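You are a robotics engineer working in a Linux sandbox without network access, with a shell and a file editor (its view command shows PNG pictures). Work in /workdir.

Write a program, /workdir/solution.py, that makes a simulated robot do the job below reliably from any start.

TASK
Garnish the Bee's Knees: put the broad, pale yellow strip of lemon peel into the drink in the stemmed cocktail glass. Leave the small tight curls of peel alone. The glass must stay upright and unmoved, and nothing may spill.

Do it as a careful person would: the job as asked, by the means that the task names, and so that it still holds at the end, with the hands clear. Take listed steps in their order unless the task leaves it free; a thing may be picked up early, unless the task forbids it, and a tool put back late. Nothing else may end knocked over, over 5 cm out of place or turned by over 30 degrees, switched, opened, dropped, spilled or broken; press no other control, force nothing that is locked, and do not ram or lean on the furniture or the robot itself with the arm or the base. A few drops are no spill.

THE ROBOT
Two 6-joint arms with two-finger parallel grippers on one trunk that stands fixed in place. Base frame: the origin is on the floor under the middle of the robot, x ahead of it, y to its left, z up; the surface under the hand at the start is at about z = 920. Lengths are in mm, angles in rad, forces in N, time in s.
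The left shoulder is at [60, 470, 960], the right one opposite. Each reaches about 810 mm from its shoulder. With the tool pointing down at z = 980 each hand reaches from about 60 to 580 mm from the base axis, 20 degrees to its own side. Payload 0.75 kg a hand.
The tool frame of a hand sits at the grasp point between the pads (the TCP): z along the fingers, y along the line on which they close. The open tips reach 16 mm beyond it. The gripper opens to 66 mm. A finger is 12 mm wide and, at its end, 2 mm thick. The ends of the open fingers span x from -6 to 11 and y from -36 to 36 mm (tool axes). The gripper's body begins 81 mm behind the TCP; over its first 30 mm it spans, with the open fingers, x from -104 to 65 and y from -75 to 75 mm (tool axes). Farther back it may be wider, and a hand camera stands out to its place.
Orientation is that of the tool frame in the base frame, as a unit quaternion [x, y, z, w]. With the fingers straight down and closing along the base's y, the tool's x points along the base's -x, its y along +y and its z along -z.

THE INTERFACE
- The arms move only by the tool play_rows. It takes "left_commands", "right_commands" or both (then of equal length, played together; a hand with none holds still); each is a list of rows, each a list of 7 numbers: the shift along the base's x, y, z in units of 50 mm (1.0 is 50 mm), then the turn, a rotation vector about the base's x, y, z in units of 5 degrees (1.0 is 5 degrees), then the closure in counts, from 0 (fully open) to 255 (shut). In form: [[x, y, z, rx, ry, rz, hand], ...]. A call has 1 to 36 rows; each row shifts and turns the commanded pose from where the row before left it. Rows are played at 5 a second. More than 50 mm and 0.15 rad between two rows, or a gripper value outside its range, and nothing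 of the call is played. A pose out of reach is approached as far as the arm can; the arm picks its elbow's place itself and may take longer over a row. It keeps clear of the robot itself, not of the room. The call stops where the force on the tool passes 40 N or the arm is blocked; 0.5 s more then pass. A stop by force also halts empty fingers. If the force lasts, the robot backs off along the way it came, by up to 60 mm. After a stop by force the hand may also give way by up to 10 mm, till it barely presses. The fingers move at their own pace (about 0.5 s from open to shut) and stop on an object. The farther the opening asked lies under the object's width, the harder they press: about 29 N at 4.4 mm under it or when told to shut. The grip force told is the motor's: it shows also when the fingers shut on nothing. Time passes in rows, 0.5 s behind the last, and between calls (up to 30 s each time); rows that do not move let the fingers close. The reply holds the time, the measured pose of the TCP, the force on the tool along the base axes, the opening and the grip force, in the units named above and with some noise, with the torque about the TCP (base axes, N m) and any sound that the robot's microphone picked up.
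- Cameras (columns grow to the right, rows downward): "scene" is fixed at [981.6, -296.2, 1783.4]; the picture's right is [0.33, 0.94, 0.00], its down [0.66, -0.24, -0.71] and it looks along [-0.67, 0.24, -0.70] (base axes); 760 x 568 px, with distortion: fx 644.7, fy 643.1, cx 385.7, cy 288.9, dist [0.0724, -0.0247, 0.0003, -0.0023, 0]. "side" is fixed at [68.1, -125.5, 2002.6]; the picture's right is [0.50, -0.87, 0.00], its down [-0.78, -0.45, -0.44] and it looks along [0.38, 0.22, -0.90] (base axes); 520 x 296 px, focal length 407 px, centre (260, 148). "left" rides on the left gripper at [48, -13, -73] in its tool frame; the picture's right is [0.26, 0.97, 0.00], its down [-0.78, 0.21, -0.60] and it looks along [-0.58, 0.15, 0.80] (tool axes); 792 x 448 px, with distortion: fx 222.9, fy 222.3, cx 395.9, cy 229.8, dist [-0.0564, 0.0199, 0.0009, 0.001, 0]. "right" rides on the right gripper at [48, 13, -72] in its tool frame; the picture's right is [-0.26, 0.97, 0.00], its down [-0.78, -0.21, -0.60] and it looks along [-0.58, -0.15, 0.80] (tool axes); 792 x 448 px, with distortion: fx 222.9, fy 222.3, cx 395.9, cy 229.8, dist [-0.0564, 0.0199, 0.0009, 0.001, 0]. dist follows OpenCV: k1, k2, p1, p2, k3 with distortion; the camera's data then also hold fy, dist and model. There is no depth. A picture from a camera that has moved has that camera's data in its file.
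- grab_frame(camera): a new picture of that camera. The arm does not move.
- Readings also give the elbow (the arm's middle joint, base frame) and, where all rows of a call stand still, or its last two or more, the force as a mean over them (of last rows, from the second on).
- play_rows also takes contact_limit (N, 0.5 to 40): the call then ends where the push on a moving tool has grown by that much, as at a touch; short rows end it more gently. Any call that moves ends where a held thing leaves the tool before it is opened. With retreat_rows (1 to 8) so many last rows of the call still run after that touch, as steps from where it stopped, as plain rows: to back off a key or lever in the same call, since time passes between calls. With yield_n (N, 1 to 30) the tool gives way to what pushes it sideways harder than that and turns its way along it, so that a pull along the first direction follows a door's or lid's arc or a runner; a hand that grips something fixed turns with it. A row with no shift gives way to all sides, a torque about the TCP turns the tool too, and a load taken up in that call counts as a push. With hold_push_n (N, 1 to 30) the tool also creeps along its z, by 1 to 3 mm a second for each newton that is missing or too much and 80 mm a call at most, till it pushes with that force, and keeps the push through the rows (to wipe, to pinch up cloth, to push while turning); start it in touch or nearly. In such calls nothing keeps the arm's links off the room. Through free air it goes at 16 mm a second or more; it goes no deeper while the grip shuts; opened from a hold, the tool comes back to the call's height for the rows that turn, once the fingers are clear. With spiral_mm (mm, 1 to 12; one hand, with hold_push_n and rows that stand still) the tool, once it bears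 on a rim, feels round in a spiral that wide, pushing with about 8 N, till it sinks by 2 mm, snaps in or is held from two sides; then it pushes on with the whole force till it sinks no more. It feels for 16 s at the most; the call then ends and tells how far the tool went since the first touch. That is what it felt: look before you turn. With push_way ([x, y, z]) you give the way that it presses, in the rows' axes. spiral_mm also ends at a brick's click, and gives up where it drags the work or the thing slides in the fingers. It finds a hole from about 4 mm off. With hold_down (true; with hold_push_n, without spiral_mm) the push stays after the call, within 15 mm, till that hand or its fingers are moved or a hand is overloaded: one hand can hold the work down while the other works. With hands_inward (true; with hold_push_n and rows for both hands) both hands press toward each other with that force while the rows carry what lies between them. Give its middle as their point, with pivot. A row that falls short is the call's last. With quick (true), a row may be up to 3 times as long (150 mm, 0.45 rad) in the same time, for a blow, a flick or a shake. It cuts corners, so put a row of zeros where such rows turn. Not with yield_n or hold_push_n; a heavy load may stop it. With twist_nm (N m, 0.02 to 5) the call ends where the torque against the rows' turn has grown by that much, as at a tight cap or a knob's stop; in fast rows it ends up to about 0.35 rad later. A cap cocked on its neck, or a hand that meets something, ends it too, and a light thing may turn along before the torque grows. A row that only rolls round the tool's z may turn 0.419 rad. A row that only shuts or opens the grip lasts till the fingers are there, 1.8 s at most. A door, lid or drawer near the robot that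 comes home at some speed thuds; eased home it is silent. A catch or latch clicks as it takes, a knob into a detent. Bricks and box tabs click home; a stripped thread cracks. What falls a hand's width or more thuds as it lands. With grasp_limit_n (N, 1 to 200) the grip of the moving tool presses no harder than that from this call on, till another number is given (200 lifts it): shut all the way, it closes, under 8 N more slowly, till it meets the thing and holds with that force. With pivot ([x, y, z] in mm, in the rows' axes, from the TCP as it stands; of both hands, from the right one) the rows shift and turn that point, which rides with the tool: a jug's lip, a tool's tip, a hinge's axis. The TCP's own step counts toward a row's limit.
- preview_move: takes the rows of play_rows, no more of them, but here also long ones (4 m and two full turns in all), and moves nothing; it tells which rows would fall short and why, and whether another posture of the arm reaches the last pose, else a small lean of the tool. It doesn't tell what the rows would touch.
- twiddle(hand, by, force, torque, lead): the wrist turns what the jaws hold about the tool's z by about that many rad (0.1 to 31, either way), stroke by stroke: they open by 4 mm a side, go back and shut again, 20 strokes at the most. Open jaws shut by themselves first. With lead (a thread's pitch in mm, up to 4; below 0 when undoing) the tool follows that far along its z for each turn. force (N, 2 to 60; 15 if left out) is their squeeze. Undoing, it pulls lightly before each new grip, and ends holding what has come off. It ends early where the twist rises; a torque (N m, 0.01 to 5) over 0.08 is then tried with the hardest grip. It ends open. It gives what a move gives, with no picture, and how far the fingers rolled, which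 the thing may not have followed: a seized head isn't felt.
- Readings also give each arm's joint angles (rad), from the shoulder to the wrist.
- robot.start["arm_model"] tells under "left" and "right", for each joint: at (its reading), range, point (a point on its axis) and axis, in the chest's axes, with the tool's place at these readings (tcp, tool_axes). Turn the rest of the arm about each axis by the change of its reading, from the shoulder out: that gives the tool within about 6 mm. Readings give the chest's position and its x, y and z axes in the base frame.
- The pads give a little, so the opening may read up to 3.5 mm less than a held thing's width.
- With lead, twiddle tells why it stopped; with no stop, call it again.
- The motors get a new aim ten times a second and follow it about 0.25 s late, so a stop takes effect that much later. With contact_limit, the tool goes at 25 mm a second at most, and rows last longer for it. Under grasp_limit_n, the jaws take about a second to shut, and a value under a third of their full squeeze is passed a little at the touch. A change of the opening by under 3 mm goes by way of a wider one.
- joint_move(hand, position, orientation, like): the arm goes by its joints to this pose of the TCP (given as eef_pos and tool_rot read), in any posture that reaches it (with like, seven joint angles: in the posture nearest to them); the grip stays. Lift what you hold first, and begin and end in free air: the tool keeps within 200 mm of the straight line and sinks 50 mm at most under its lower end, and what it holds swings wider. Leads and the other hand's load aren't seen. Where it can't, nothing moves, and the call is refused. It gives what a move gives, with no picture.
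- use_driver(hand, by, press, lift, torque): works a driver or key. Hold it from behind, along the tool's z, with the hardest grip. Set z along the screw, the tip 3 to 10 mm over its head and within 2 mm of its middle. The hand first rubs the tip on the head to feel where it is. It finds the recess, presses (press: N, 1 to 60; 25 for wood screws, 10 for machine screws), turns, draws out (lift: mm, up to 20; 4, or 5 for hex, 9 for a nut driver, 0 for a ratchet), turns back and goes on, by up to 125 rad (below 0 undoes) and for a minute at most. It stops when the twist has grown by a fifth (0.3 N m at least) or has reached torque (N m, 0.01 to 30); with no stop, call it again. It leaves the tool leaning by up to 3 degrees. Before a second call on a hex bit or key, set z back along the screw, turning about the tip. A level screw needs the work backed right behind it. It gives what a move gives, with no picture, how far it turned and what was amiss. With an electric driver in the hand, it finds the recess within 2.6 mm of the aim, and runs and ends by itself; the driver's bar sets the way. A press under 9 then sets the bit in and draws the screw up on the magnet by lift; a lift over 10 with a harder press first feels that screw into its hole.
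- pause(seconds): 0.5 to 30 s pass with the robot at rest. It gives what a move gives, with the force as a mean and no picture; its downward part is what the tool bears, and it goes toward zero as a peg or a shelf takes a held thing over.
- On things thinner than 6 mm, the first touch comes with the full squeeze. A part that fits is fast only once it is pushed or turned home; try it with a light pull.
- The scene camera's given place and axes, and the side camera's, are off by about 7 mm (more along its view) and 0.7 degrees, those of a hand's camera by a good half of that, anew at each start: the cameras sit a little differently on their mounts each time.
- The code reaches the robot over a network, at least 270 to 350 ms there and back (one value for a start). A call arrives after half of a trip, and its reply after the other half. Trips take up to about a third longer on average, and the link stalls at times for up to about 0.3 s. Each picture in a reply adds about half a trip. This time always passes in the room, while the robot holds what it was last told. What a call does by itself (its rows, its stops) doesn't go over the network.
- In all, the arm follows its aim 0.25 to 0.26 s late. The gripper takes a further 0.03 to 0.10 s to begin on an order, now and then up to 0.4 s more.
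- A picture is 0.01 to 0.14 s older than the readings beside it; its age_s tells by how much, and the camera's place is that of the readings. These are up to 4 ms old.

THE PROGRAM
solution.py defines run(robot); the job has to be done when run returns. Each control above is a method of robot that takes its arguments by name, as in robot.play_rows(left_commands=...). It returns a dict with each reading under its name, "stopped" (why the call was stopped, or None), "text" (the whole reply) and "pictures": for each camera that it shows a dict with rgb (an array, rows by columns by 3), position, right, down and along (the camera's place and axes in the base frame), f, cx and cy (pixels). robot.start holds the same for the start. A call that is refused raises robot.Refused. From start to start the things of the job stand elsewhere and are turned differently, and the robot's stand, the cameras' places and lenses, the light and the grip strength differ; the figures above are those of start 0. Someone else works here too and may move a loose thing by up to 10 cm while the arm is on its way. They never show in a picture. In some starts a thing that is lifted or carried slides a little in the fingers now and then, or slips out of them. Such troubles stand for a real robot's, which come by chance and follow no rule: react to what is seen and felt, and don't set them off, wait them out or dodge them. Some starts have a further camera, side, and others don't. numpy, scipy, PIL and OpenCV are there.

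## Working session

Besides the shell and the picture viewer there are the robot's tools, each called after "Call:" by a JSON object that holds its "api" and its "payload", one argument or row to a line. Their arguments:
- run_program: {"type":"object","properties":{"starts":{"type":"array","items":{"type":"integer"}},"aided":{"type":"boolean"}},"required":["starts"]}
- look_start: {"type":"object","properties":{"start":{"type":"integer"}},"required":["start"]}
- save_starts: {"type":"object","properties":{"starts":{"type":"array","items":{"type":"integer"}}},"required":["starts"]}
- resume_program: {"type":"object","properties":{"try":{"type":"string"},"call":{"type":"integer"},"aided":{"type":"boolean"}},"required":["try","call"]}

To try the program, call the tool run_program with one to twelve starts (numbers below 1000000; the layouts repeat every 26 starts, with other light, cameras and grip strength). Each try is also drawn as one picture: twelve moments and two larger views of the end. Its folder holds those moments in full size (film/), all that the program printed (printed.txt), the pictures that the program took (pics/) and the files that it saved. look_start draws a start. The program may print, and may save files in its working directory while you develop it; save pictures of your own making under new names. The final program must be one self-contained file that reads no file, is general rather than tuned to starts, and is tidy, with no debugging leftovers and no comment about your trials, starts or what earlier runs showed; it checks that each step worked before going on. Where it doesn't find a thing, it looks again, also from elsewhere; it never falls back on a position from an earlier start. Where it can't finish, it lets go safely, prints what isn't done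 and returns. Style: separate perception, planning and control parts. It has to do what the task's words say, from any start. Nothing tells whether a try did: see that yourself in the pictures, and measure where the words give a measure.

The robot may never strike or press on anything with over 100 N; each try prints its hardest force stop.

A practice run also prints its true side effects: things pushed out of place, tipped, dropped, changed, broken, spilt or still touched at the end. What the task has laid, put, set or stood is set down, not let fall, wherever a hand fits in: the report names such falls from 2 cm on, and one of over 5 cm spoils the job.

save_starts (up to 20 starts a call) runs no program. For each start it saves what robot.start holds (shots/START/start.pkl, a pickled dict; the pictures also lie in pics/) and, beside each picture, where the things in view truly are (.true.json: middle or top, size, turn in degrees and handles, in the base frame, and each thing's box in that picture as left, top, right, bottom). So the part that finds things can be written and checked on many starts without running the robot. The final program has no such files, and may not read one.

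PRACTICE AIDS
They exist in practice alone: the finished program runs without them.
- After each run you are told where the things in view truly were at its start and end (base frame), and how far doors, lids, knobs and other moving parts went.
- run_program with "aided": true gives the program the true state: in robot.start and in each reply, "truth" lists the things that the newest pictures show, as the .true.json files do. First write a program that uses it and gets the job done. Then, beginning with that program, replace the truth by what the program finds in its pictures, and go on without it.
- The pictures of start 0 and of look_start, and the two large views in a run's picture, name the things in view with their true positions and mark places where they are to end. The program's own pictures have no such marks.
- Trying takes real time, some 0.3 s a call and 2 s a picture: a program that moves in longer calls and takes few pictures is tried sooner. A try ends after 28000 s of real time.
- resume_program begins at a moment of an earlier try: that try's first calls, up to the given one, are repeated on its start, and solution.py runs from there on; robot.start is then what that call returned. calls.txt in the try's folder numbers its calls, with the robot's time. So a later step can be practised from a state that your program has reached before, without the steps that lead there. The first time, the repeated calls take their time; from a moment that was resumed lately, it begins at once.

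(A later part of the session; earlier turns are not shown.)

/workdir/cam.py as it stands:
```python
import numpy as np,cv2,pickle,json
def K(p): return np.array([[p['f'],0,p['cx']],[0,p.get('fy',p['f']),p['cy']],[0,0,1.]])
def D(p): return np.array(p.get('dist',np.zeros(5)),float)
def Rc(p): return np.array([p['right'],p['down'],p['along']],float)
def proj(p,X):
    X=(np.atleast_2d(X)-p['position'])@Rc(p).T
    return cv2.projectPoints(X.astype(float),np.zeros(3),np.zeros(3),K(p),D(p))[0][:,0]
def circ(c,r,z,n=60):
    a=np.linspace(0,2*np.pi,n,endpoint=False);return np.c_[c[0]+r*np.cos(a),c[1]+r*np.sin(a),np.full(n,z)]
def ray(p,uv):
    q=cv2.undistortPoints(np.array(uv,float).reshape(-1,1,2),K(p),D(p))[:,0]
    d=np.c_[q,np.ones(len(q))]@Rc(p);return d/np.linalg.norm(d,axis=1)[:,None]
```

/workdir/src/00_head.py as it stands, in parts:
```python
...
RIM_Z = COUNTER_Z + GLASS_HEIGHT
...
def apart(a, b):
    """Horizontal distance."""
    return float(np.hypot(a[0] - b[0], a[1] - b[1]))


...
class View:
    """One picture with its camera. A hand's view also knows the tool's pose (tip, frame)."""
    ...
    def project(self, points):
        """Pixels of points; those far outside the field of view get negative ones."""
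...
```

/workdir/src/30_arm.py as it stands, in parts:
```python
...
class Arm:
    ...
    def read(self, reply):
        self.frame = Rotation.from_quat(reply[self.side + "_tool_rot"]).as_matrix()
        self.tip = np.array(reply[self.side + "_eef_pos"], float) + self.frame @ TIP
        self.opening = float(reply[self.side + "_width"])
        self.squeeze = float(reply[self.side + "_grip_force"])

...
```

```bash
cd /workdir && cat src/10_perc.py src/30_arm.py src/dbg.py
```

```text
# ======================================================================================
# Perception
# ======================================================================================


def sample(image, pixels):
    """Interpolated values of an image at an array of pixels."""
    flat = pixels.reshape(-1, 2).astype(np.float32)
    count = len(flat)
    grid = np.resize(flat, (-(-count // 1024), 1024, 2))
    values = cv2.remap(image, grid, None, cv2.INTER_LINEAR, borderMode=cv2.BORDER_REPLICATE)
    return values.reshape(-1, *image.shape[2:])[:count].reshape(pixels.shape[:-1] + image.shape[2:])


def lattice(centre, spans, step):
    """Points of a regular grid round a centre, as rows."""
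    lines = [c + step * np.arange(-(s // step), s // step + 1) for c, s in zip(centre, spans)]
    return np.stack(np.meshgrid(*lines, indexing="ij"), -1).reshape(-1, len(lines))


def normals(pixels, next_pixels):
    along = next_pixels - pixels
    along /= np.maximum(np.linalg.norm(along, axis=-1, keepdims=True), 1e-9)
    return np.stack([-along[..., 1], along[..., 0]], -1)


def yellowness(rgb):
    return np.minimum(rgb[..., 0], rgb[..., 1]) - rgb[..., 2]


# ---- The hand camera's seat ----------------------------------------------------------

# Straight edges of a finger as its camera sees them: from, to (tool frame, y from the pad), samples.
FINGER_EDGES = [((9.4, 0.8, 15.4), (16.7, 19.2, -24.0), 14),
                ((9.4, 0.3, 15.6), (-0.3, 0.0, 16.4), 6),
                ((-0.3, 0.0, 16.4), (-14.1, 3.0, -24.0), 14)]


def camera_seat(view, opening):
    """How far a hand's camera sits from its given place (tool axes), from the fingers' outline."""
    def outline(shift):
        edges = np.vstack([np.add(a, np.linspace(0.1 + shift, 0.9 + shift, n)[:, None] * np.subtract(b, a))
                           for a, b, n in FINGER_EDGES]) + [0.0, opening / 2, 0.0]
        return view.tip + (np.vstack([edges, edges * [1, -1, 1]]) - TIP) @ view.frame.T

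    points = outline(0.0)
    across = normals(view.project(points), view.project(outline(0.01)))
    seat = np.zeros(3)
    for blur, span, step in ((2.0, 16.5, 1.5), (1.0, 2.0, 0.4)):
        image = cv2.GaussianBlur(np.sqrt(view.rgb + 4), (0, 0), blur)
        seats = lattice(seat, [span] * 3, step)
        pixels = view.project(points - (seats @ view.frame.T)[:, None])
        edge = np.linalg.norm(sample(image, pixels + blur * across) - sample(image, pixels - blur * across), axis=-1)
        score = np.mean(edge / (edge + 1.2), axis=1)
        seat = seats[score.argmax()]
    return seat, float(score.max())


# ---- The strip of peel ---------------------------------------------------------------


@dataclass
class Patch:
    """A yellow patch, measured as if it lay flat at a given height."""

    outline: np.ndarray  # pixels
    centre: np.ndarray
    heading: float  # of its long axis
    spread: np.ndarray
    solidity: float
    depth_of_colour: float  # 0 is white, 1 is pure yellow
    backdrop: float  # share of its surroundings that is yellow, or brighter than itself

    def misfit(self, tolerance):
        """How unlike the broad strip it is; about 1 for the strip itself."""
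        size = np.sum((np.log(self.spread / STRIP_SPREAD) / tolerance) ** 2)
        return (size + (max(0.95 - self.solidity, 0) / 0.04) ** 2
                + (2.0 if self.depth_of_colour > 0.62 else 0.0) + 3.0 * self.backdrop)


def flat_shape(view, outline, z):
    """Centre, heading, spread and solidity of an outline laid on the plane at height z."""
    flat = view.on_plane(outline, z)[:, :2]
    middle = flat.mean(axis=0)
    polygon = (flat - middle).astype(np.float32)
    m = cv2.moments(polygon)
    area = max(m["m00"], 1e-6)
    spread = np.sqrt(np.maximum(np.linalg.eigvalsh([[m["mu20"], m["mu11"]], [m["mu11"], m["mu02"]]]) / area, 1e-6))
    centre = np.array([middle[0] + m["m10"] / area, middle[1] + m["m01"] / area, z])
    heading = 0.5 * np.arctan2(2 * m["mu11"], m["mu20"] - m["mu02"])
    return centre, heading, spread[::-1], area / max(cv2.contourArea(cv2.convexHull(polygon)), 1e-6)


def yellow_patches(view, z):
    """All separate yellow patches that lie wholly in a picture."""
    rgb = cv2.GaussianBlur(view.rgb, (0, 0), 0.6)
    yellow, bright = yellowness(rgb), rgb.max(axis=2)
    mask = (yellow > np.maximum(18.0, 0.11 * bright)) & (rgb[..., 1] > 0.74 * rgb[..., 0])
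    count, labels, stats, _ = cv2.connectedComponentsWithStats(mask.astype(np.uint8), connectivity=4)
    zoom, pad, patches = 3, 6, []
    for label in range(1, count):
        left, top, width, height, area = stats[label]
        corners = np.array([[left, top], [left + width - 1, top + height - 1]])
        if not 25 <= area <= 12000 or not view.shows(corners).all():
            continue
        x0, y0 = max(left - pad, 0), max(top - pad, 0)
        box = np.s_[y0:top + height + pad, x0:left + width + pad]
        own = (labels[box] == label).astype(np.uint8)
        near = cv2.dilate(own, np.ones((3, 3), np.uint8))
        around = (cv2.dilate(near, np.ones((9, 9), np.uint8)) > 0) & (near == 0)
        strength = np.percentile(yellow[box][own > 0], 65)
        fine = cv2.resize(yellow[box] * near, None, fx=zoom, fy=zoom, interpolation=cv2.INTER_LINEAR)
        contours, _ = cv2.findContours((fine > 0.5 * strength).astype(np.uint8), cv2.RETR_EXTERNAL,
                                       cv2.CHAIN_APPROX_NONE)
        outline = (max(contours, key=len)[:, 0] + 0.5) / zoom - 0.5 + [x0, y0]
        if len(outline) < 12 or view.rays(outline)[:, 2].max() > -0.1:
            continue
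        own_brightness = np.median(bright[box][own > 0])
        backdrop = np.mean(mask[box][around] | (rgb[box].min(axis=2)[around] > 0.85 * own_brightness))
        patches.append(Patch(outline, *flat_shape(view, outline, z), strength / own_brightness, backdrop))
    return patches


# ======================================================================================
# Control
# ======================================================================================

ROW_SHIFT, ROW_TURN, MOST_ROWS = 50.0, np.radians(5.0), 36
FAST, SLOW, CREEP = 25.0, 10.0, 4.0  # mm in a row
SHUT = 255.0
GRIP_FORCE = 6.0


class Interrupted(Exception):
    """A move ended early."""


def friction_band(side, tip):
    """Least and most lead of each joint's command over its angle, within which it sticks."""
    load = apart(tip, SHOULDER[side])
    return (np.radians([-0.15, -0.0046 * load, -0.8, -0.2, -0.2, -0.2]),
            np.radians([0.15, -0.15, 0.1, 0.2, 0.4, 0.2]))


def between(start, goal, step, turn_step):
    """Evenly spaced poses from one (tip, frame) to another, without the first."""
    shift = goal[0] - start[0]
    spin = Rotation.from_matrix(goal[1] @ start[1].T).as_rotvec()
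    count = max(1, int(np.ceil(max(np.linalg.norm(shift) / step, np.linalg.norm(spin) / turn_step))))
    return [(start[0] + shift * k / count, Rotation.from_rotvec(spin * k / count).as_matrix() @ start[1])
            for k in range(1, count + 1)]


class Arm:
    """One arm: its readings, its camera, and moves that allow for the friction in its joints."""

    def __init__(self, robot, side):
        self.robot, self.side = robot, side
        self.closure = 0.0
        self.seat = np.zeros(3)
        self.skew = np.zeros(3)
        self.read(robot.start)
        self.command = (self.tip, self.frame)

    def read(self, reply):
        self.frame = Rotation.from_quat(reply[self.side + "_tool_rot"]).as_matrix()
        self.tip = np.array(reply[self.side + "_eef_pos"], float) + self.frame @ TIP
        self.opening = float(reply[self.side + "_width"])
        self.squeeze = float(reply[self.side + "_grip_force"])

    def view(self, picture):
        view = View(picture, self.tip, self.frame)
        view.origin = view.origin + self.frame @ self.seat
        return view

    def look(self):
        self.play([])
        return self.view(self.robot.grab_frame(camera=self.side)["pictures"][self.side])

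    def play(self, poses, still_rows=1, **options):
        """Lead the command through poses, then stand still."""
        rows = []
        for pose in poses:
            for tip, frame in between(self.command, pose, 35.0, 0.13):
                shift = (tip - frame @ TIP) - (self.command[0] - self.command[1] @ TIP)
                spin = Rotation.from_matrix(frame @ self.command[1].T).as_rotvec()
                rows.append([*(shift / ROW_SHIFT).tolist(), *(spin / ROW_TURN).tolist(), self.closure])
                self.command = (tip, frame)
        rows += [[0.0] * 6 + [self.closure]] * still_rows
        for first in range(0, len(rows), MOST_ROWS):
            reply = self.robot.play_rows(**{self.side + "_commands": rows[first:first + MOST_ROWS]}, **options)
            self.read(reply)
            if reply["stopped"] or "out of reach" in reply["text"]:
                self.command = (self.tip, self.frame)
                if reply["stopped"]:
                    raise Interrupted(reply["stopped"])

    def move(self, tip, frame, step=FAST):
        """Go straight to a pose. Each joint's command leads by what it takes to get it moving."""
        q = inverse_kinematics(self.side, self.tip, self.frame)
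        lead = inverse_kinematics(self.side, *self.command) - q
        poses = []
        for pose in between((self.tip, self.frame), (tip, frame), step, 0.1):
            q_next = inverse_kinematics(self.side, *pose)
            lead = np.clip(lead + 12.0 * (q_next - q), *friction_band(self.side, pose[0]))
            q = q_next
            poses.append(forward_kinematics(self.side, q + lead))
        self.play(poses)

    def settle(self, tip, frame, step=SLOW, tolerance=2.0):
        """Go to a pose and correct until the readings agree; returns the distance left."""
        for _ in range(4):
            self.move(tip, frame, step)
            if np.linalg.norm(self.tip - tip) <= tolerance:
                break
        return float(np.linalg.norm(self.tip - tip))

    def open_to(self, opening):
        self.closure = float(SHUT * (1 - min(opening / FULL_OPENING, 1.0)))
        self.play([], still_rows=3)

    def shut(self):
        self.closure = SHUT
        self.play([], still_rows=8, grasp_limit_n=GRIP_FORCE)


# ---- development only
import pickle as _pk, functools as _ft
LOG=[];_TXT=open('dbg.txt','w')
def D(*a):
    print(*[np.round(x,1) if isinstance(x,(np.ndarray,float)) else x for x in a],file=_TXT,flush=True)
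class Spy:
    def __init__(s,r): s._r=r;s.start=r.start;s.Refused=r.Refused;s.truth={};s._t(r.start);s.n=0;s.last=r.start
    def _t(s,r):
        for t in r.get('truth') or []:
            if t['name'] in('broad lemon twist','cocktail glass'): s.truth[t['name'].split()[-1]]=t
    def __getattr__(s,k):
        f=getattr(s._r,k)
        def g(**kw):
            r=f(**kw);s._t(r);s.n+=1
            if k=='play_rows':
                s.last=r
                x=[l for l in r['text'].split('\n') if not l.startswith(('left_','right_','time','chest')) and 'joints allow' not in l]
                if x or r['stopped']: D('   !!',s.n,r['stopped'],x)
            if k=='grab_frame' and kw['camera'] in('scene','side'):
                LOG.append(dict(n=s.n,cam=kw['camera'],pic=r['pictures'][kw['camera']],truth=dict(s.truth),tag=TAG[0]))
            s.pic=r.get('pictures')
            return r
        return g
TAG=['']
_look=Arm.look
def _l(self):
    v=_look(self);LOG.append(dict(n=self.robot.n,cam=self.side,pic=self.robot.pic[self.side],tip=self.tip,frame=self.frame,seat=self.seat,skew=self.skew,opening=self.opening,truth=dict(self.robot.truth),tag=TAG[0]));return v
Arm.look=_l
_move=Arm.move
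def _m(self,tip,frame,*a,**k):
    try: return _move(self,tip,frame,*a,**k)
    finally:
        q=inverse_kinematics(self.side,self.tip,self.frame)
        D('  mv',self.robot.n,self.side[0],tip,'err',self.tip-tip,'lead',np.degrees(inverse_kinematics(self.side,*self.command)-q)[1:3],'lo',float(np.degrees(friction_band(self.side,tip)[0][1])),'F',int(np.linalg.norm(self.robot.last[self.side+'_ft_force'])),'st',int(stretch(self.side,tip,frame)),'w',self.opening)
Arm.move=_m
_run=run
def run(robot):
    try: _run(Spy(robot))
    finally: _pk.dump(LOG,open('log.pkl','wb'))
```

```bash
cd /workdir && cat exp4.py; cat g1.py; cat h1.py; cat hm.py
```

```text
def look_pose(side,G,tilt,dist,ang=11):
    hd=bearing(side,G);R=tool_frame(hd,tilt);a=tilt+np.radians(ang)
    cam=G-dist*(np.sin(a)*level(hd)-np.cos(a)*UP)
    return cam-R@(np.array([48,0,-72.5])-TIP),R
def run(robot):
    G=np.array(robot.truth['glass']['centre'],float);G[2]=RIM_Z
    side=min(SHOULDER,key=lambda s:apart(G,SHOULDER[s]))
    arms={s:Arm(robot,s) for s in SHOULDER};a=arms[side]
    a.seat,sc=camera_seat(a.view(robot.start['pictures'][side]),a.opening);D('seat',a.seat,sc)
    if side=='right': arms['left'].move(np.array([300,470,1140.]),tool_frame(0,0))
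    tilt=next(t for t in np.radians(np.arange(30,56,2.5)) if all(stretch(side,*look_pose(side,G,t,d))<588 for d in(120,200)) or t>.95)
    D('tilt',float(np.degrees(tilt)))
    TAG[0]='far';a.move(*look_pose(side,G,tilt,220,14));a.look()
    a.open_to(21)
    TAG[0]='mid';a.settle(*look_pose(side,G,tilt,160));a.look()
    TAG[0]='near';p,R=look_pose(side,G,tilt,130);a.settle(p,R);a.look()
    a.settle(p-10*UP,R,CREEP);a.settle(p-10*UP-3*level(bearing(side,G)),R,CREEP);a.settle(p-20*UP,R,CREEP);a.settle(p+20*UP,R)
from cam import *
import time,glob
def rect(p,z,box,res):
    xs=np.arange(box[0],box[1],res);ys=np.arange(box[2],box[3],res)
    X=np.stack([*np.meshgrid(xs,ys,indexing='ij'),np.full((len(xs),len(ys)),z)],-1)
    c=(X-p['position'])@Rc(p).T;x=c[...,0]/c[...,2];y=c[...,1]/c[...,2];k1,k2,p1,p2,_=D(p);r2=x*x+y*y;k=1+k1*r2+k2*r2*r2
    u=p['f']*(x*k+2*p1*x*y+p2*(r2+2*x*x))+p['cx'];v=p.get('fy',p['f'])*(y*k+p1*(r2+2*y*y)+2*p2*x*y)+p['cy']
    h,w=p['rgb'].shape[:2];ok=(c[...,2]>0)&(r2<5)&(u>1)&(u<w-2)&(v>1)&(v<h-2)
    return cv2.remap(p['rgb'].astype(np.float32),u.astype(np.float32),v.astype(np.float32),cv2.INTER_CUBIC),ok,xs,ys
def sh(a,dx,dy): return cv2.warpAffine(a,np.float32([[1,0,dy],[0,1,dx]]),a.shape[::-1],flags=cv2.INTER_LINEAR|cv2.WARP_INVERSE_MAP,borderMode=cv2.BORDER_REPLICATE)
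def rimmap(p,R=43.3,d=2.5,c0=.06,box=(200,860,-620,620),res=1.25):
    im,ok,xs,ys=rect(p,1037,box,res);g=np.log(im.clip(0).mean(2)+12);S=0;N=24
    for a in np.arange(N)*np.pi/N:
        n=np.array([np.cos(a),np.sin(a)]);t=np.array([-n[1],n[0]])
        s=(g+sh(g,*t*2/res)+sh(g,*-t*2/res))/3
        A,B=sh(s,*n*d/res),sh(s,*-n*d/res)
        v=np.maximum(np.minimum(A,B)-s,.5*(s-np.maximum(A,B))).clip(0);v=v/(v+c0)*ok
        v=v.astype(np.float32)
        for sg in(1,-1):
            f=lambda r:sh(v,*sg*n*r/res)
            S=S+np.maximum(np.maximum(f(R-.8),f(R+.8)),f(R))-.5*(f(R+6)+f(R+9))*.7
    return S/(2*N),xs,ys
def peaks(S,xs,ys,n=3):
    S=S.copy();o=[]
    for _ in range(n):
        i,j=np.unravel_index(S.argmax(),S.shape);o.append((xs[i],ys[j],S[i,j]));S[max(i-20,0):i+20,max(j-20,0):j+20]=-1
    return o
def truth(s):
    T={}
    for f in glob.glob(f'shots/{s}/pics/*.true.json'):
        for t in json.load(open(f))['things']:T[t['name']]=t
    return T
if __name__=='__main__':
  for s in range(13):
    P=pickle.load(open(f'shots/{s}/start.pkl','rb'))['pictures'];G=truth(s)['cocktail glass']['centre']
    o=''
    for c in('scene','side'):
        t0=time.time();S,xs,ys=rimmap(P[c],d=2.5 if c=='scene' else 3.2)
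        o+=f' {c} '+' '.join(f'({x-G[0]:.0f},{y-G[1]:.0f}){v:.2f}' for x,y,v in peaks(S,xs,ys))
    print(s,o,round(time.time()-t0,1))
from g1 import *
def clutter(p):
    g=np.log(p['rgb'].astype(np.float32)+25);g=cv2.GaussianBlur(g,(0,0),.8)
    e=np.hypot(cv2.Sobel(g,-1,1,0),cv2.Sobel(g,-1,0,1)).max(2)/8
    mm=p['f']/np.linalg.norm(p['position']-[480,0,920])
    m=(e>.075).astype(np.uint8);k=lambda r:cv2.getStructuringElement(cv2.MORPH_ELLIPSE,(2*int(round(r*mm))+1,)*2)
    return cv2.dilate(cv2.morphologyEx(m,cv2.MORPH_CLOSE,k(22)),k(8))
def hmap(P):
    xs=np.arange(250,850,10.);ys=np.arange(-600,600,10.);zs=np.arange(925,1250,15.)
    X=np.stack(np.meshgrid(xs,ys,zs,indexing='ij'),-1).reshape(-1,3);occ=np.ones(len(X),bool);seen=~occ
    for p in P:
        m=clutter(p);u=np.round(proj(p,X)).astype(int);ok=(u>=0).all(1)&(u[:,0]<m.shape[1])&(u[:,1]<m.shape[0])
        occ[ok]&=m[u[ok,1],u[ok,0]]>0;seen|=ok
    return np.cumprod((occ).reshape(len(xs),len(ys),-1),2).sum(2)*15
ims=[]
for s in (0,2,3,4,8,12):
    P=pickle.load(open(f'shots/{s}/start.pkl','rb'))['pictures'];T=truth(s);r=[]
    im=P['scene']['rgb'][:,:,::-1].copy();im[...,1]=np.where(clutter(P['scene']),im[...,1]//2+128,im[...,1]);r.append(cv2.resize(im,(321,240),interpolation=cv2.INTER_AREA))
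    for V in([P['scene']],[P['scene'],P['side']]):
        H=cv2.applyColorMap(cv2.resize(hmap(V).clip(0,255).astype(np.uint8),None,fx=4,fy=4,interpolation=0),cv2.COLORMAP_JET)
        for n,t in T.items():
            if n in('broad lemon twist','cocktail glass','jigger'):c=t['centre'];cv2.putText(H,n[0],(int((c[1]+600)*.4)-4,int((c[0]-250)*.4)+4),0,.5,(255,255,255),2)
        r.append(H)
    ims.append(np.hstack(r))
cv2.imwrite('v/a.png',np.vstack(ims))
from cam import *
from scipy.spatial.transform import Rotation as Rot
S=[(0,y,-95,27) for y in(-52,-26,0,26,52)]+[(-40,0,-115,26),(-80,0,-108,30),(52,0,-80,24),(30,0,-105,24),(0,0,-135,36),(0,0,-170,34),(0,0,-200,36)]
for s in(-1,1): S+=[(4,s*35,10,6),(4,s*38,-4,10),(2,s*43,-22,16),(3,s*45,-45,22),(0,s*45,-68,24)]
S=np.array(S,float);ims=[]
for s,h in((6,'left'),(12,'left'),(10,'left'),(9,'left'),(8,'left'),(7,'right')):
    d=pickle.load(open(f'shots/{s}/start.pkl','rb'));p=d['pictures']['scene']
    t=np.array(d[h+'_eef_pos']);R=Rot.from_quat(d[h+'_tool_rot']).as_matrix()
    X=t+S[:,:3]@R.T;U=proj(p,X);c=proj(p,t+R@[0,0,-90])[0]
    im=cv2.resize((cv2.getRectSubPix(p['rgb'],(240,260),tuple(c))[:,:,::-1]/255.)**.6*255,None,fx=2,fy=2,interpolation=cv2.INTER_CUBIC).clip(0,255).astype(np.uint8)
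    for u,x,r in zip(U,X,S[:,3]): cv2.circle(im,tuple(int(v) for v in(u-c+[120,130])*2),int(2*r*p['f']/((x-p['position'])@p['along'])),(0,255,0),1)
    ims.append(im)
cv2.imwrite('v/a.png',np.vstack([np.hstack(ims[:3]),np.hstack(ims[3:])]))
```

```bash
cd /workdir && cat cam.py sheet.py showlog.py t_strip.py an1.py; cat runs/006_start2/dbg.txt runs/006_start5/dbg.txt; ls runs/006_start2 runs/006_start2/pics
```

```text
import numpy as np,cv2,pickle,json
def K(p): return np.array([[p['f'],0,p['cx']],[0,p.get('fy',p['f']),p['cy']],[0,0,1.]])
def D(p): return np.array(p.get('dist',np.zeros(5)),float)
def Rc(p): return np.array([p['right'],p['down'],p['along']],float)
def proj(p,X):
    X=(np.atleast_2d(X)-p['position'])@Rc(p).T
    return cv2.projectPoints(X.astype(float),np.zeros(3),np.zeros(3),K(p),D(p))[0][:,0]
def circ(c,r,z,n=60):
    a=np.linspace(0,2*np.pi,n,endpoint=False);return np.c_[c[0]+r*np.cos(a),c[1]+r*np.sin(a),np.full(n,z)]
def ray(p,uv):
    q=cv2.undistortPoints(np.array(uv,float).reshape(-1,1,2),K(p),D(p))[:,0]
    d=np.c_[q,np.ones(len(q))]@Rc(p);return d/np.linalg.norm(d,axis=1)[:,None]
import sys,cv2,numpy as np,glob
# usage: sheet.py out cols scale files...
out,cols,sc=sys.argv[1],int(sys.argv[2]),float(sys.argv[3]);fs=sys.argv[4:]
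ims=[]
for f in fs:
    im=cv2.imread(f); H,W=int(448*sc),int(792*sc)
    k=min(H/im.shape[0],W/im.shape[1]); im=cv2.resize(im,None,fx=k,fy=k,interpolation=cv2.INTER_AREA if k<1 else cv2.INTER_CUBIC)
    c=np.zeros((H,W,3),np.uint8); c[:im.shape[0],:im.shape[1]]=im[:H,:W]
    cv2.putText(c,'/'.join(f.split('/')[-3::2])[:-4],(4,14),0,.45,(0,255,0),1); ims.append(c)
while len(ims)%cols: ims.append(ims[0]*0)
cv2.imwrite(out,np.vstack([np.hstack(ims[i:i+cols]) for i in range(0,len(ims),cols)]))
import sys,pickle,cv2,numpy as np
ims=[]
for a in sys.argv[1:]:
    r,tags=a.split(':')
    for e in pickle.load(open(f'runs/{r}/log.pkl','rb')):
        if e['tag'] in tags.split(',') and e['cam'] in('left','right'):
            im=cv2.resize(e['p']['rgb'][100:280,270:530,::-1],None,fx=1.5,fy=1.5,interpolation=cv2.INTER_CUBIC)
            cv2.putText(im,r+' '+e['tag'],(4,14),0,.45,(0,255,0),1);ims.append(im)
while len(ims)%4: ims.append(ims[0]*0)
cv2.imwrite('v/a.png',np.vstack([np.hstack(ims[i:i+4]) for i in range(0,len(ims),4)]))
import pickle,glob,json,time
exec(open('src/00_head.py').read()+open('src/10_perc.py').read())
from g1 import truth
for s in sorted(int(p.split('/')[1]) for p in glob.glob('shots/*')):
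    P=pickle.load(open(f'shots/{s}/start.pkl','rb'))['pictures'];T=np.array(truth(s)['broad lemon twist']['centre']);o=f'{s}'
    for c in P:
        v=View(P[c]);tol=.13 if c in('scene','side') else .2
        L=[p for p in yellow_patches(v,924) if min(apart(p.centre,S) for S in SHOULDER.values())<820 and p.centre[0]>200]
        t=[p for p in L if apart(p.centre,T)<(30 if tol<.2 else 90)];f=[p for p in L if not any(p is x for x in t)]
        o+=f' |{c[:2]} '
        if t:p=min(t,key=lambda p:p.misfit(tol));o+=f'T{p.misfit(tol):.1f} d{apart(p.centre,T):.0f} c{p.depth_of_colour:.2f}'
        if f:
            p=min(f,key=lambda p:p.misfit(tol))
            if p.misfit(tol)<15:o+=f' F{p.misfit(tol):.1f}@{p.centre[0]:.0f},{p.centre[1]:.0f}'
    print(o)
from lib1 import *
from scipy.optimize import least_squares
import sys
def cen(p,X):
    im=p['rgb'].astype(float);y=np.minimum(im[...,0],im[...,1])-im[...,2]
    m=((y>30)&(im[...,1]>110)).astype(np.uint8)
    n,lab,st,c=cv2.connectedComponentsWithStats(m)
    u=proj(p,X)[0];k=min((i for i in range(1,n) if st[i,4]>40),key=lambda i:np.linalg.norm(c[i]-u));return c[k]
for r in sys.argv[1:]:
    L=[e for e in pickle.load(open(f'runs/{r}/log.pkl','rb')) if e['tag'] in('grid','appr','touch')]
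    P=np.array(L[0]['truth']['broad lemon twist']['centre'])
    for sel in (range(5),range(len(L))):
        S=[L[i] for i in sel];U=[ray(e['p'],cen(e['p'],P))[0] for e in S]
        def f(v):
            E=Rot.from_rotvec(v[3:]).as_matrix();o=[]
            for e,u in zip(S,U):
                t=e['tip'][0];c=t+E@(e['p']['position']-t);d=E@u;w=v[:3]-c;o+=list(w-d*(w@d))
            return o
        s=least_squares(f,np.r_[P,0,0,0]);print(r,'P-true',(s.x[:3]-P).round(1),'rot',np.degrees(s.x[3:]).round(1),'res',np.linalg.norm(s.fun.reshape(-1,3),axis=1).round(1))
seat [-7.5 -1.9 12. ] 0.7
  mv 1 l [ 300.  470. 1140.] err [-1.   0.1  1.8] lead [0.2 0.2] lo -1.1 F 7 st 465 w 66.0
tilt 42.5
  mv 2 r [ 569.8 -204.3 1123.6] err [-0.4 -2.3  3.2] lead [ 0.6 -1.7] lo -2.6 F 21 st 541 w 66.0
  mv 6 r [ 618.4 -179.  1097.3] err [-1.4 -1.6  0.5] lead [ 0.7 -2.3] lo -2.9 F 28 st 571 w 21.1
  mv 7 r [ 618.4 -179.  1097.3] err [-1.2 -1.5  0.8] lead [ 0.8 -2.4] lo -2.9 F 25 st 571 w 21.1
  mv 8 r [ 618.4 -179.  1097.3] err [-1.1 -1.3  0.9] lead [ 0.7 -2.3] lo -2.9 F 22 st 571 w 21.1
  mv 11 r [ 639.8 -167.8 1079.5] err [-1.7 -1.4 -1.5] lead [ 0.8 -2.8] lo -3.0 F 30 st 583 w 21.1
  mv 12 r [ 639.8 -167.8 1079.5] err [-2.2 -0.1 -1.3] lead [ 0.7 -2.6] lo -3.0 F 15 st 583 w 21.1
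  mv 13 r [ 639.8 -167.8 1079.5] err [-1.5 -1.3 -1.3] lead [ 0.7 -2.6] lo -3.0 F 15 st 583 w 21.1
  mv 14 r [ 639.8 -167.8 1079.5] err [-1.  -1.1 -0.6] lead [ 0.6 -2.3] lo -3.0 F 30 st 583 w 21.1
  mv 17 r [ 639.8 -167.8 1069.5] err [-0.   0.5 -4. ] lead [ 0.3 -1.6] lo -3.0 F 2 st 578 w 21.1
  mv 18 r [ 639.8 -167.8 1069.5] err [-0.2 -1.2 -1.8] lead [ 0.1 -1.5] lo -3.0 F 27 st 578 w 21.1
  mv 19 r [ 639.8 -167.8 1069.5] err [ 0.5 -1.  -1.2] lead [ 0.1 -1.5] lo -3.0 F 4 st 578 w 21.1
  mv 20 r [ 637.1 -169.2 1069.5] err [-2.1 -2.4  0.8] lead [-2.  -1.6] lo -3.0 F 33 st 576 w 21.1
  mv 21 r [ 637.1 -169.2 1069.5] err [-1.4 -2.   0.6] lead [ 0.7 -2.1] lo -3.0 F 21 st 576 w 21.1
  mv 22 r [ 637.1 -169.2 1069.5] err [-1.  -1.7 -0.2] lead [ 0.5 -2.1] lo -3.0 F 21 st 576 w 21.1
  mv 23 r [ 639.8 -167.8 1059.5] err [ 0.8 -0.2  5.8] lead [ 0.5 -1.2] lo -3.0 F 8 st 574 w 21.1
  mv 24 r [ 639.8 -167.8 1059.5] err [-0.  -0.   2.8] lead [ 0.4 -1.5] lo -3.0 F 3 st 574 w 21.1
  mv 25 r [ 639.8 -167.8 1059.5] err [ 0.1 -0.4  2.3] lead [ 0.5 -1.8] lo -3.0 F 4 st 574 w 21.1
  mv 26 r [ 639.8 -167.8 1059.5] err [ 0.3 -0.3  1.8] lead [ 0.2 -1.4] lo -3.0 F 15 st 574 w 21.1
  mv 27 r [ 639.8 -167.8 1099.5] err [-1.9 -0.4 -1.4] lead [ 1.4 -4. ] lo -3.0 F 32 st 593 w 21.1
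  mv 28 r [ 639.8 -167.8 1099.5] err [-0.7 -0.2 -1.4] lead [ 0.9 -3.2] lo -3.0 F 33 st 593 w 21.1
seat [ 4.1 -3.   1.5] 0.6
tilt 30.0
  mv 1 l [ 432.5  201.5 1141.4] err [-3.3 -0.7  4.1] lead [ 0.7 -1.3] lo -2.1 F 16 st 513 w 66.1
  mv 5 l [ 471.3  173.5 1103.9] err [-1.6  0.5  2. ] lead [ 0.6 -1.6] lo -2.3 F 16 st 522 w 21.2
  mv 6 l [ 471.3  173.5 1103.9] err [-1.5  0.7  3. ] lead [ 0.3 -0.9] lo -2.3 F 17 st 522 w 21.2
  mv 7 l [ 471.3  173.5 1103.9] err [-0.7 -0.4  3.6] lead [ 0.1 -0.6] lo -2.3 F 18 st 522 w 21.2
  mv 8 l [ 471.3  173.5 1103.9] err [0.9 0.6 0.5] lead [ 0.1 -0.3] lo -2.3 F 3 st 522 w 21.2
  mv 11 l [ 487.3  162.  1081.2] err [0.5 0.  4.3] lead [ 0.2 -0.7] lo -2.4 F 16 st 524 w 21.2
  mv 12 l [ 487.3  162.  1081.2] err [-0.9  0.3  0.4] lead [-0.1  0.1] lo -2.4 F 5 st 524 w 21.2
  mv 15 l [ 487.3  162.  1071.2] err [ 0.1  0.4 -1.7] lead [-1. -0.] lo -2.4 F 12 st 518 w 21.2
  mv 16 l [ 484.8  163.7 1071.2] err [-1.1 -0.9  2.1] lead [-2.2  0.1] lo -2.4 F 22 st 516 w 21.2
  mv 17 l [ 484.8  163.7 1071.2] err [-0.8  1.3  2.5] lead [ 0.1 -0.3] lo -2.4 F 18 st 516 w 21.2
  mv 18 l [ 484.8  163.7 1071.2] err [-0.9 -0.9  1.4] lead [ 0.2 -0.2] lo -2.4 F 6 st 516 w 21.2
  mv 19 l [ 487.3  162.  1061.2] err [-0.8  1.5  2.2] lead [ 0.4 -0.4] lo -2.4 F 3 st 512 w 21.2
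  mv 20 l [ 487.3  162.  1061.2] err [-1.1  0.3  3.2] lead [ 0.2 -0.7] lo -2.4 F 8 st 512 w 21.2
  mv 21 l [ 487.3  162.  1061.2] err [-0.8  0.  -1.8] lead [ 0.1 -0.7] lo -2.4 F 8 st 512 w 21.2
  mv 22 l [ 487.3  162.  1101.2] err [-0.6  0.9  2.9] lead [ 0.2 -0.9] lo -2.4 F 20 st 536 w 21.2
  mv 23 l [ 487.3  162.  1101.2] err [-0.3  0.7  3.2] lead [ 0.2 -0.7] lo -2.4 F 20 st 536 w 21.2
  mv 24 l [ 487.3  162.  1101.2] err [-1.3  0.7 -0.3] lead [ 0.2 -0.6] lo -2.4 F 5 st 536 w 21.2
runs/006_start2:
calls.txt
dbg.txt
film
film.png
log.pkl
pics
printed.txt
solution.py

runs/006_start2/pics:
000_left.json
000_left.png
000_right.json
000_right.png
000_scene.json
000_scene.png
000_side.json
000_side.png
005_right.json
005_right.png
012_right.json
012_right.png
019_right.json
019_right.png
```

View /workdir/start0/pics/000_scene.png

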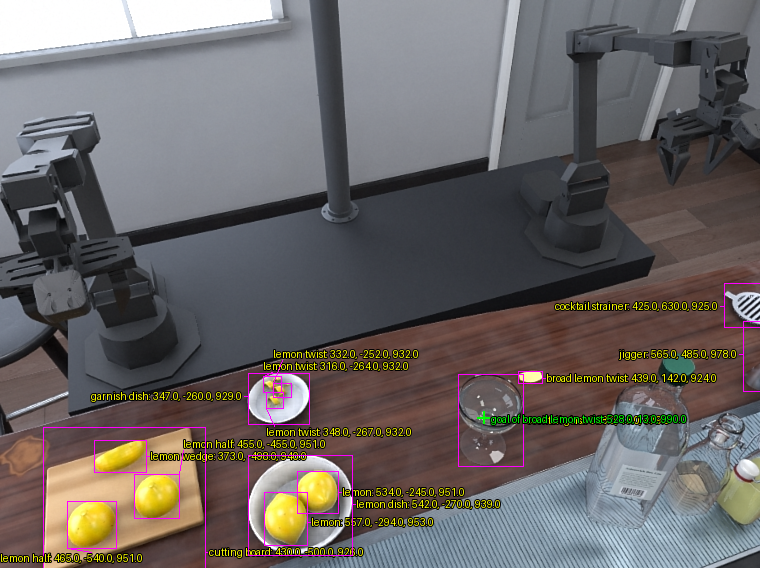

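```bash
cd /workdir && cat > sl.py <<'E'
import sys,pickle,cv2,numpy as np
# sl.py cols scale x0 x1 y0 y1 run:tag,tag ...
cols,sc=int(sys.argv[1]),float(sys.argv[2]);x0,x1,y0,y1=map(int,sys.argv[3:7]);ims=[]
for a in sys.argv[7:]:
    r,tags=a.split(':')
    for e in pickle.load(open(f'runs/{r}/log.pkl','rb')):
        if (e['tag'] in tags.split(',') or str(e['n']) in tags.split(',') or tags=='*') and e['cam'] in('left','right'):
            im=cv2.resize(e['pic']['rgb'][y0:y1,x0:x1,::-1],None,fx=sc,fy=sc,interpolation=cv2.INTER_CUBIC if sc>1 else cv2.INTER_AREA)
            cv2.putText(im,f"{r} {e['n']} {e['tag']}",(4,14),0,.45,(0,255,0),1);ims.append(im)
while len(ims)%cols: ims.append(ims[0]*0)
cv2.imwrite('v/a.png',np.vstack([np.hstack(ims[i:i+cols]) for i in range(0,len(ims),cols)]))
E
python3 sl.py 6 1.0 270 530 60 330 006_start{2,4,5,8,9,12}:far,mid,near
```

```text
(no output)
```

View /workdir/v/a.png

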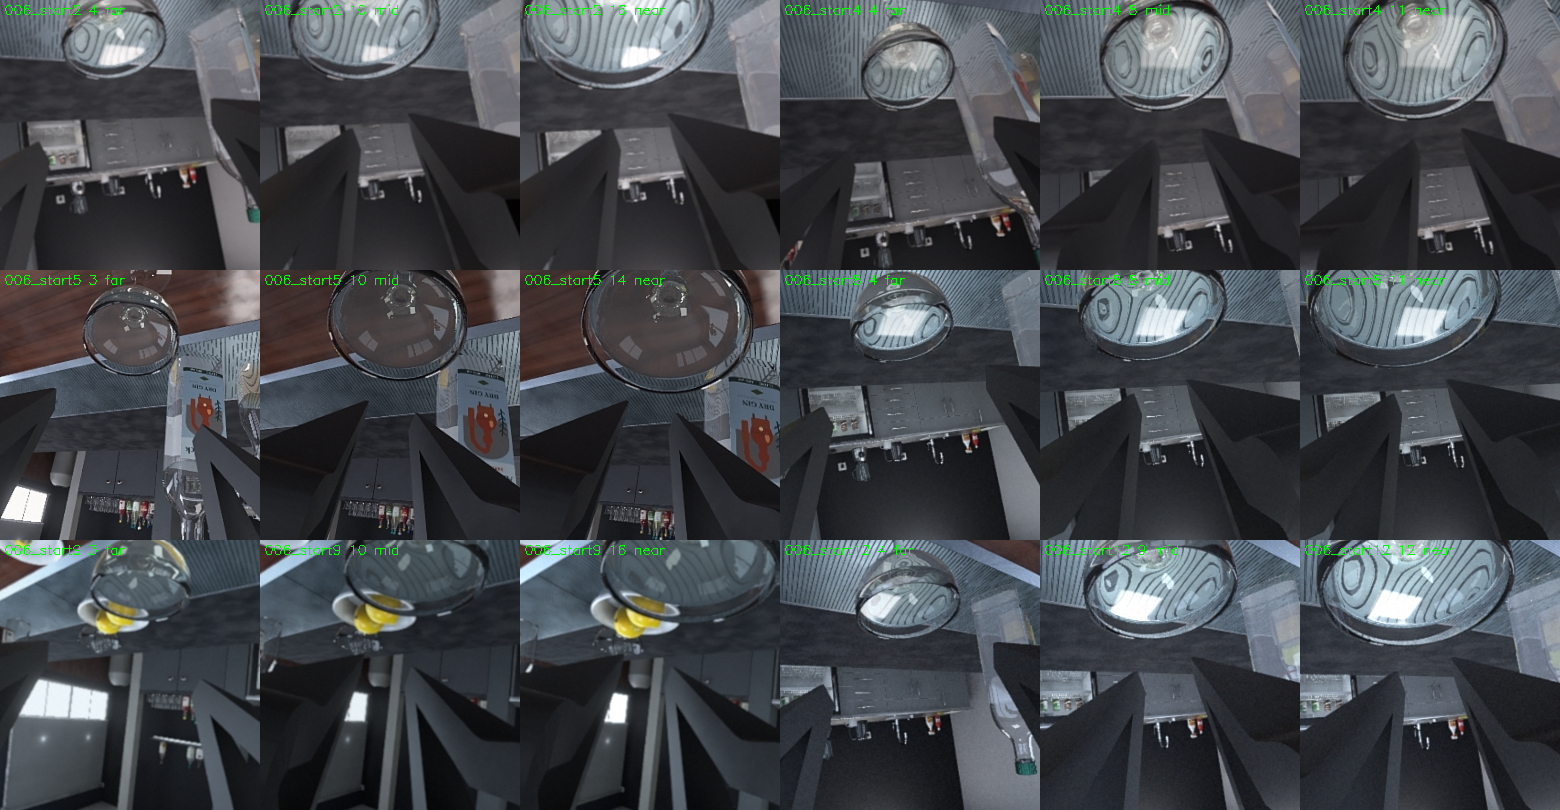

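```bash
cd /workdir && cat > base.py <<'E'
import pickle,glob,json,time,sys
exec(open('/workdir/src/00_head.py').read()+open('/workdir/src/10_perc.py').read())
def truth(s):
    T={}
    for f in glob.glob(f'/workdir/shots/{s}/pics/*.true.json'):
        for t in json.load(open(f))['things']:T[t['name']]=t
    return T
def hv(e):
    v=View(e['pic'],e['tip'],e['frame']);v.origin=v.origin+e['frame']@e['seat'];return v
def circ(c,r,z,n=60):
    a=np.linspace(0,2*np.pi,n,endpoint=False);return np.c_[c[0]+r*np.cos(a),c[1]+r*np.sin(a),np.full(n,z)]
def grid(ims,cols,out='/workdir/v/a.png'):
    ims=list(ims)
    while len(ims)%cols: ims.append(ims[0]*0)
    cv2.imwrite(out,np.vstack([np.hstack(ims[i:i+cols]) for i in range(0,len(ims),cols)]))
def crop(v,c,w,h,sc,marks=(),text='',gamma=.8):
    im=cv2.getRectSubPix(v.rgb,(w,h),(float(c[0]),float(c[1])))[:,:,::-1]
    im=(cv2.resize(im,None,fx=sc,fy=sc,interpolation=cv2.INTER_CUBIC).clip(0,255)/255)**gamma*255;im=np.ascontiguousarray(im.astype(np.uint8))
    for P,col in marks:
        for u in (np.asarray(P)-c+[(w-1)/2+.5,(h-1)/2+.5])*sc-.5:
            if abs(u).max()<5000: cv2.circle(im,(int(round(u[0])),int(round(u[1]))),1 if sc>1.9 else 0,col,-1)
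    cv2.putText(im,text,(3,12),0,.42,(0,255,0),1);return im
E
cat > t1.py <<'E'
from base import *
ims=[]
for s in (2,4,5,8,9,12):
    for e in pickle.load(open(f'runs/006_start{s}/log.pkl','rb')):
        if e['tag'] not in('far','near'):continue
        v=hv(e);G=np.array(e['truth']['glass']['centre']);P=v.project(circ(G,43.3,RIM_Z,24))
        n=200 if e['tag']=='near' else 134
        ims.append(crop(v,P.mean(0),n,n,380/n,[(P,(0,255,0))],f"{s} {e['tag']}")[:380,:380])
grid(ims,4)
E
python3 t1.py
```

```text
(no output)
```

View /workdir/v/a.png

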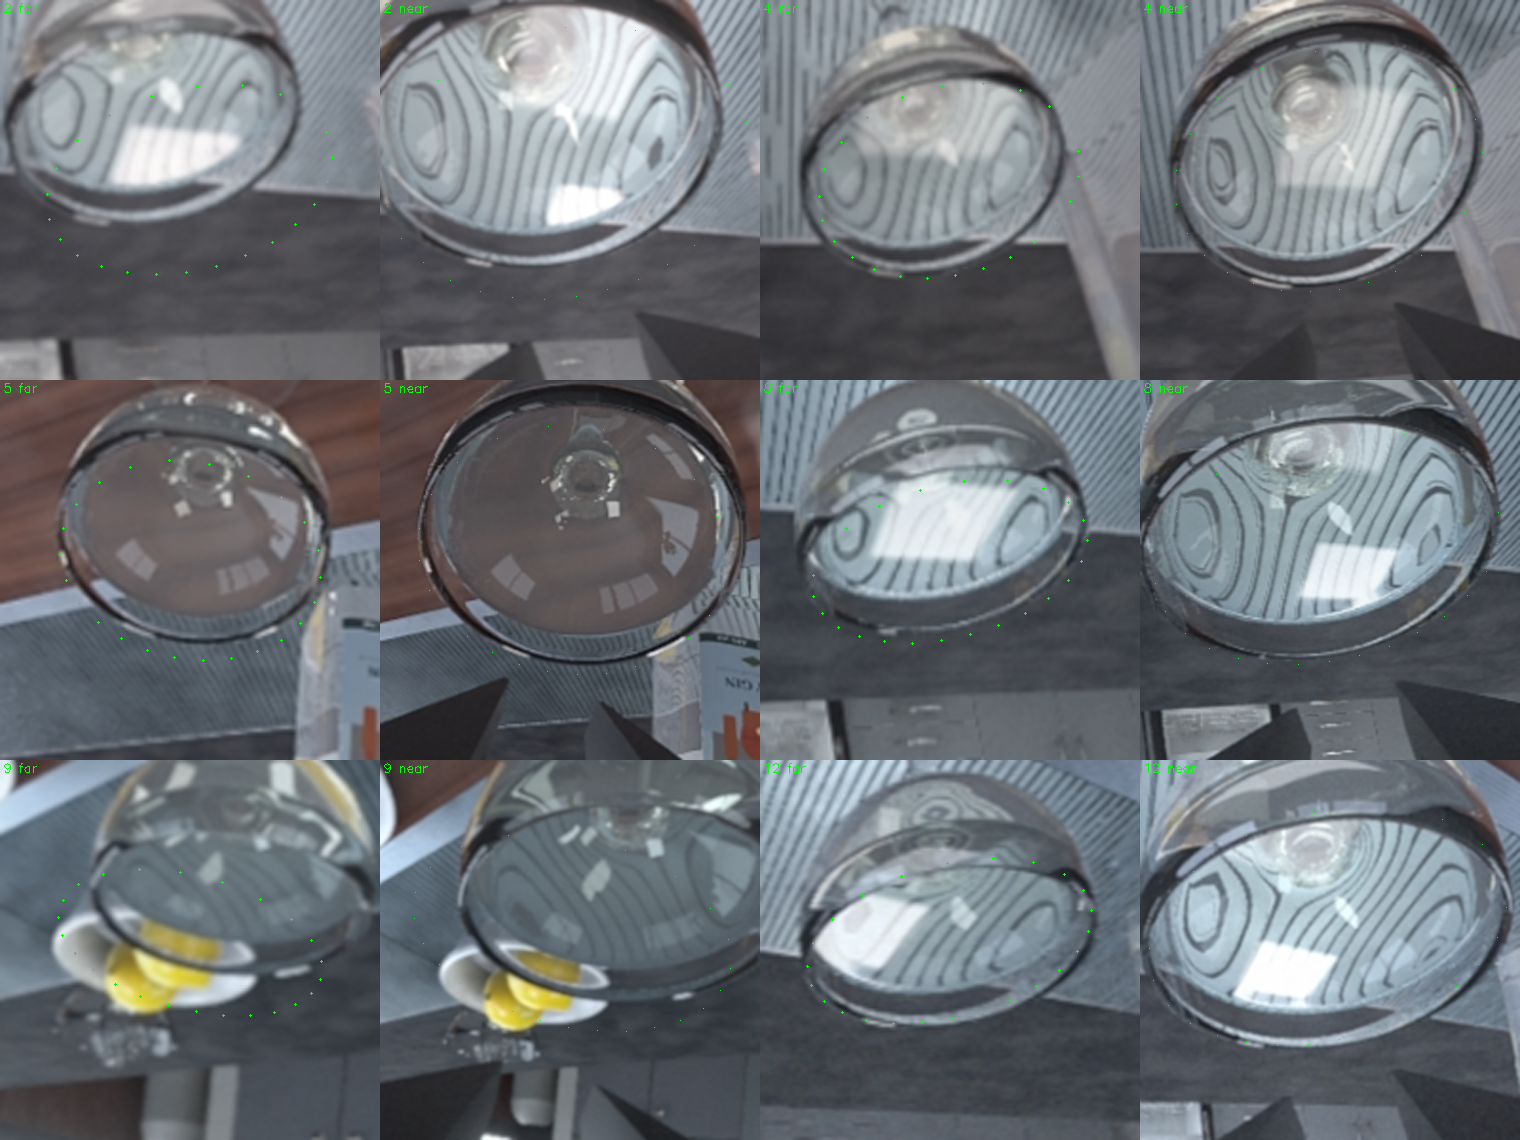

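```bash
cd /workdir && python3 - <<'E'
from base import *
for s in range(13):
    T=truth(s);d=pickle.load(open(f'shots/{s}/start.pkl','rb'))
    S=np.array(T['broad lemon twist']['centre']);G=np.array(T['cocktail glass']['centre'])
    near=lambda P:' '.join(f"{n[:9]}:{apart(P,t['centre']):.0f}" for n,t in sorted(T.items(),key=lambda kv:apart(P,kv[1]['centre']))[1:4])
    print(s,T['cocktail glass']['size'],T['broad lemon twist']['size'],np.round(d['chest position']),'| S',near(S),'| G',near(G))
print({n:(t['centre'],t['size']) for n,t in truth(0).items() if 'twist' not in n})
print([list(np.round(j['point'])) for j in d['arm_model']['left']['joints']] if 'joints' in d['arm_model']['left'] else d['arm_model']['left'].keys())
E
```

```text
0 [89.0, 87.0, 118.0] [30.0, 22.0, 27.0] [ -0.   0. 960.] | S cocktail :157 jigger:365 lemon:398 | G broad lem:157 lemon:258 lemon dis:283
1 [89.0, 87.0, 118.0] [30.0, 22.0, 27.0] [  0.  -0. 960.] | S cocktail :160 lemon twi:286 garnish d:291 | G broad lem:160 garnish d:163 lemon twi:166
2 [89.0, 87.0, 118.0] [30.0, 22.0, 27.0] [ -0.   0. 960.] | S jigger:204 ice cube:342 cocktail :344 | G garnish d:204 lemon twi:211 broad lem:344
3 [89.0, 87.0, 118.0] [30.0, 22.0, 27.0] [ -0.   0. 960.] | S cocktail :357 jigger:406 lemon twi:411 | G garnish d:203 lemon twi:208 broad lem:357
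4 [89.0, 87.0, 118.0] [30.0, 22.0, 27.0] [  0.   0. 960.] | S cocktail :234 jigger:238 ice cube:394 | G broad lem:234 garnish d:283 lemon twi:290
5 [89.0, 87.0, 118.0] [30.0, 22.0, 27.0] [  0.  -0. 960.] | S cocktail :165 lemon twi:273 garnish d:278 | G broad lem:165 lemon dis:380 jigger:382
6 [89.0, 87.0, 118.0] [30.0, 22.0, 27.0] [ -0.  -0. 960.] | S cocktail :100 lemon twi:426 garnish d:432 | G broad lem:100 lemon:336 lemon twi:356
7 [89.0, 87.0, 118.0] [30.0, 22.0, 27.0] [  0.  -0. 960.] | S cocktail :136 gin bottl:305 lemon twi:310 | G broad lem:136 lemon twi:214 gin bottl:245
8 [89.0, 87.0, 118.0] [30.0, 22.0, 27.0] [  0.  -0. 960.] | S cocktail :317 jigger:341 shaker li:396 | G garnish d:200 lemon twi:206 broad lem:317
9 [89.0, 87.0, 118.0] [30.0, 22.0, 27.0] [ -0.   0. 960.] | S gin bottl:109 gin bottl:109 cocktail :220 | G lemon twi:173 broad lem:220 gin bottl:261
10 [89.0, 87.0, 118.0] [30.0, 22.0, 27.0] [  0.   0. 960.] | S cocktail :101 gin bottl:235 lemon:409 | G broad lem:101 gin bottl:278 lemon twi:320
11 [89.0, 87.0, 118.0] [30.0, 22.0, 27.0] [ -0.   0. 960.] | S cocktail :114 lemon twi:338 garnish d:343 | G broad lem:114 lemon dis:289 lemon:314
12 [89.0, 87.0, 118.0] [30.0, 22.0, 27.0] [ -0.   0. 960.] | S gin bottl:232 cocktail :393 lemon twi:533 | G garnish d:228 lemon twi:233 gin bottl:255Traceback (most recent call last):
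  File "<stdin>", line 7, in <module>
KeyError: 'size'
```

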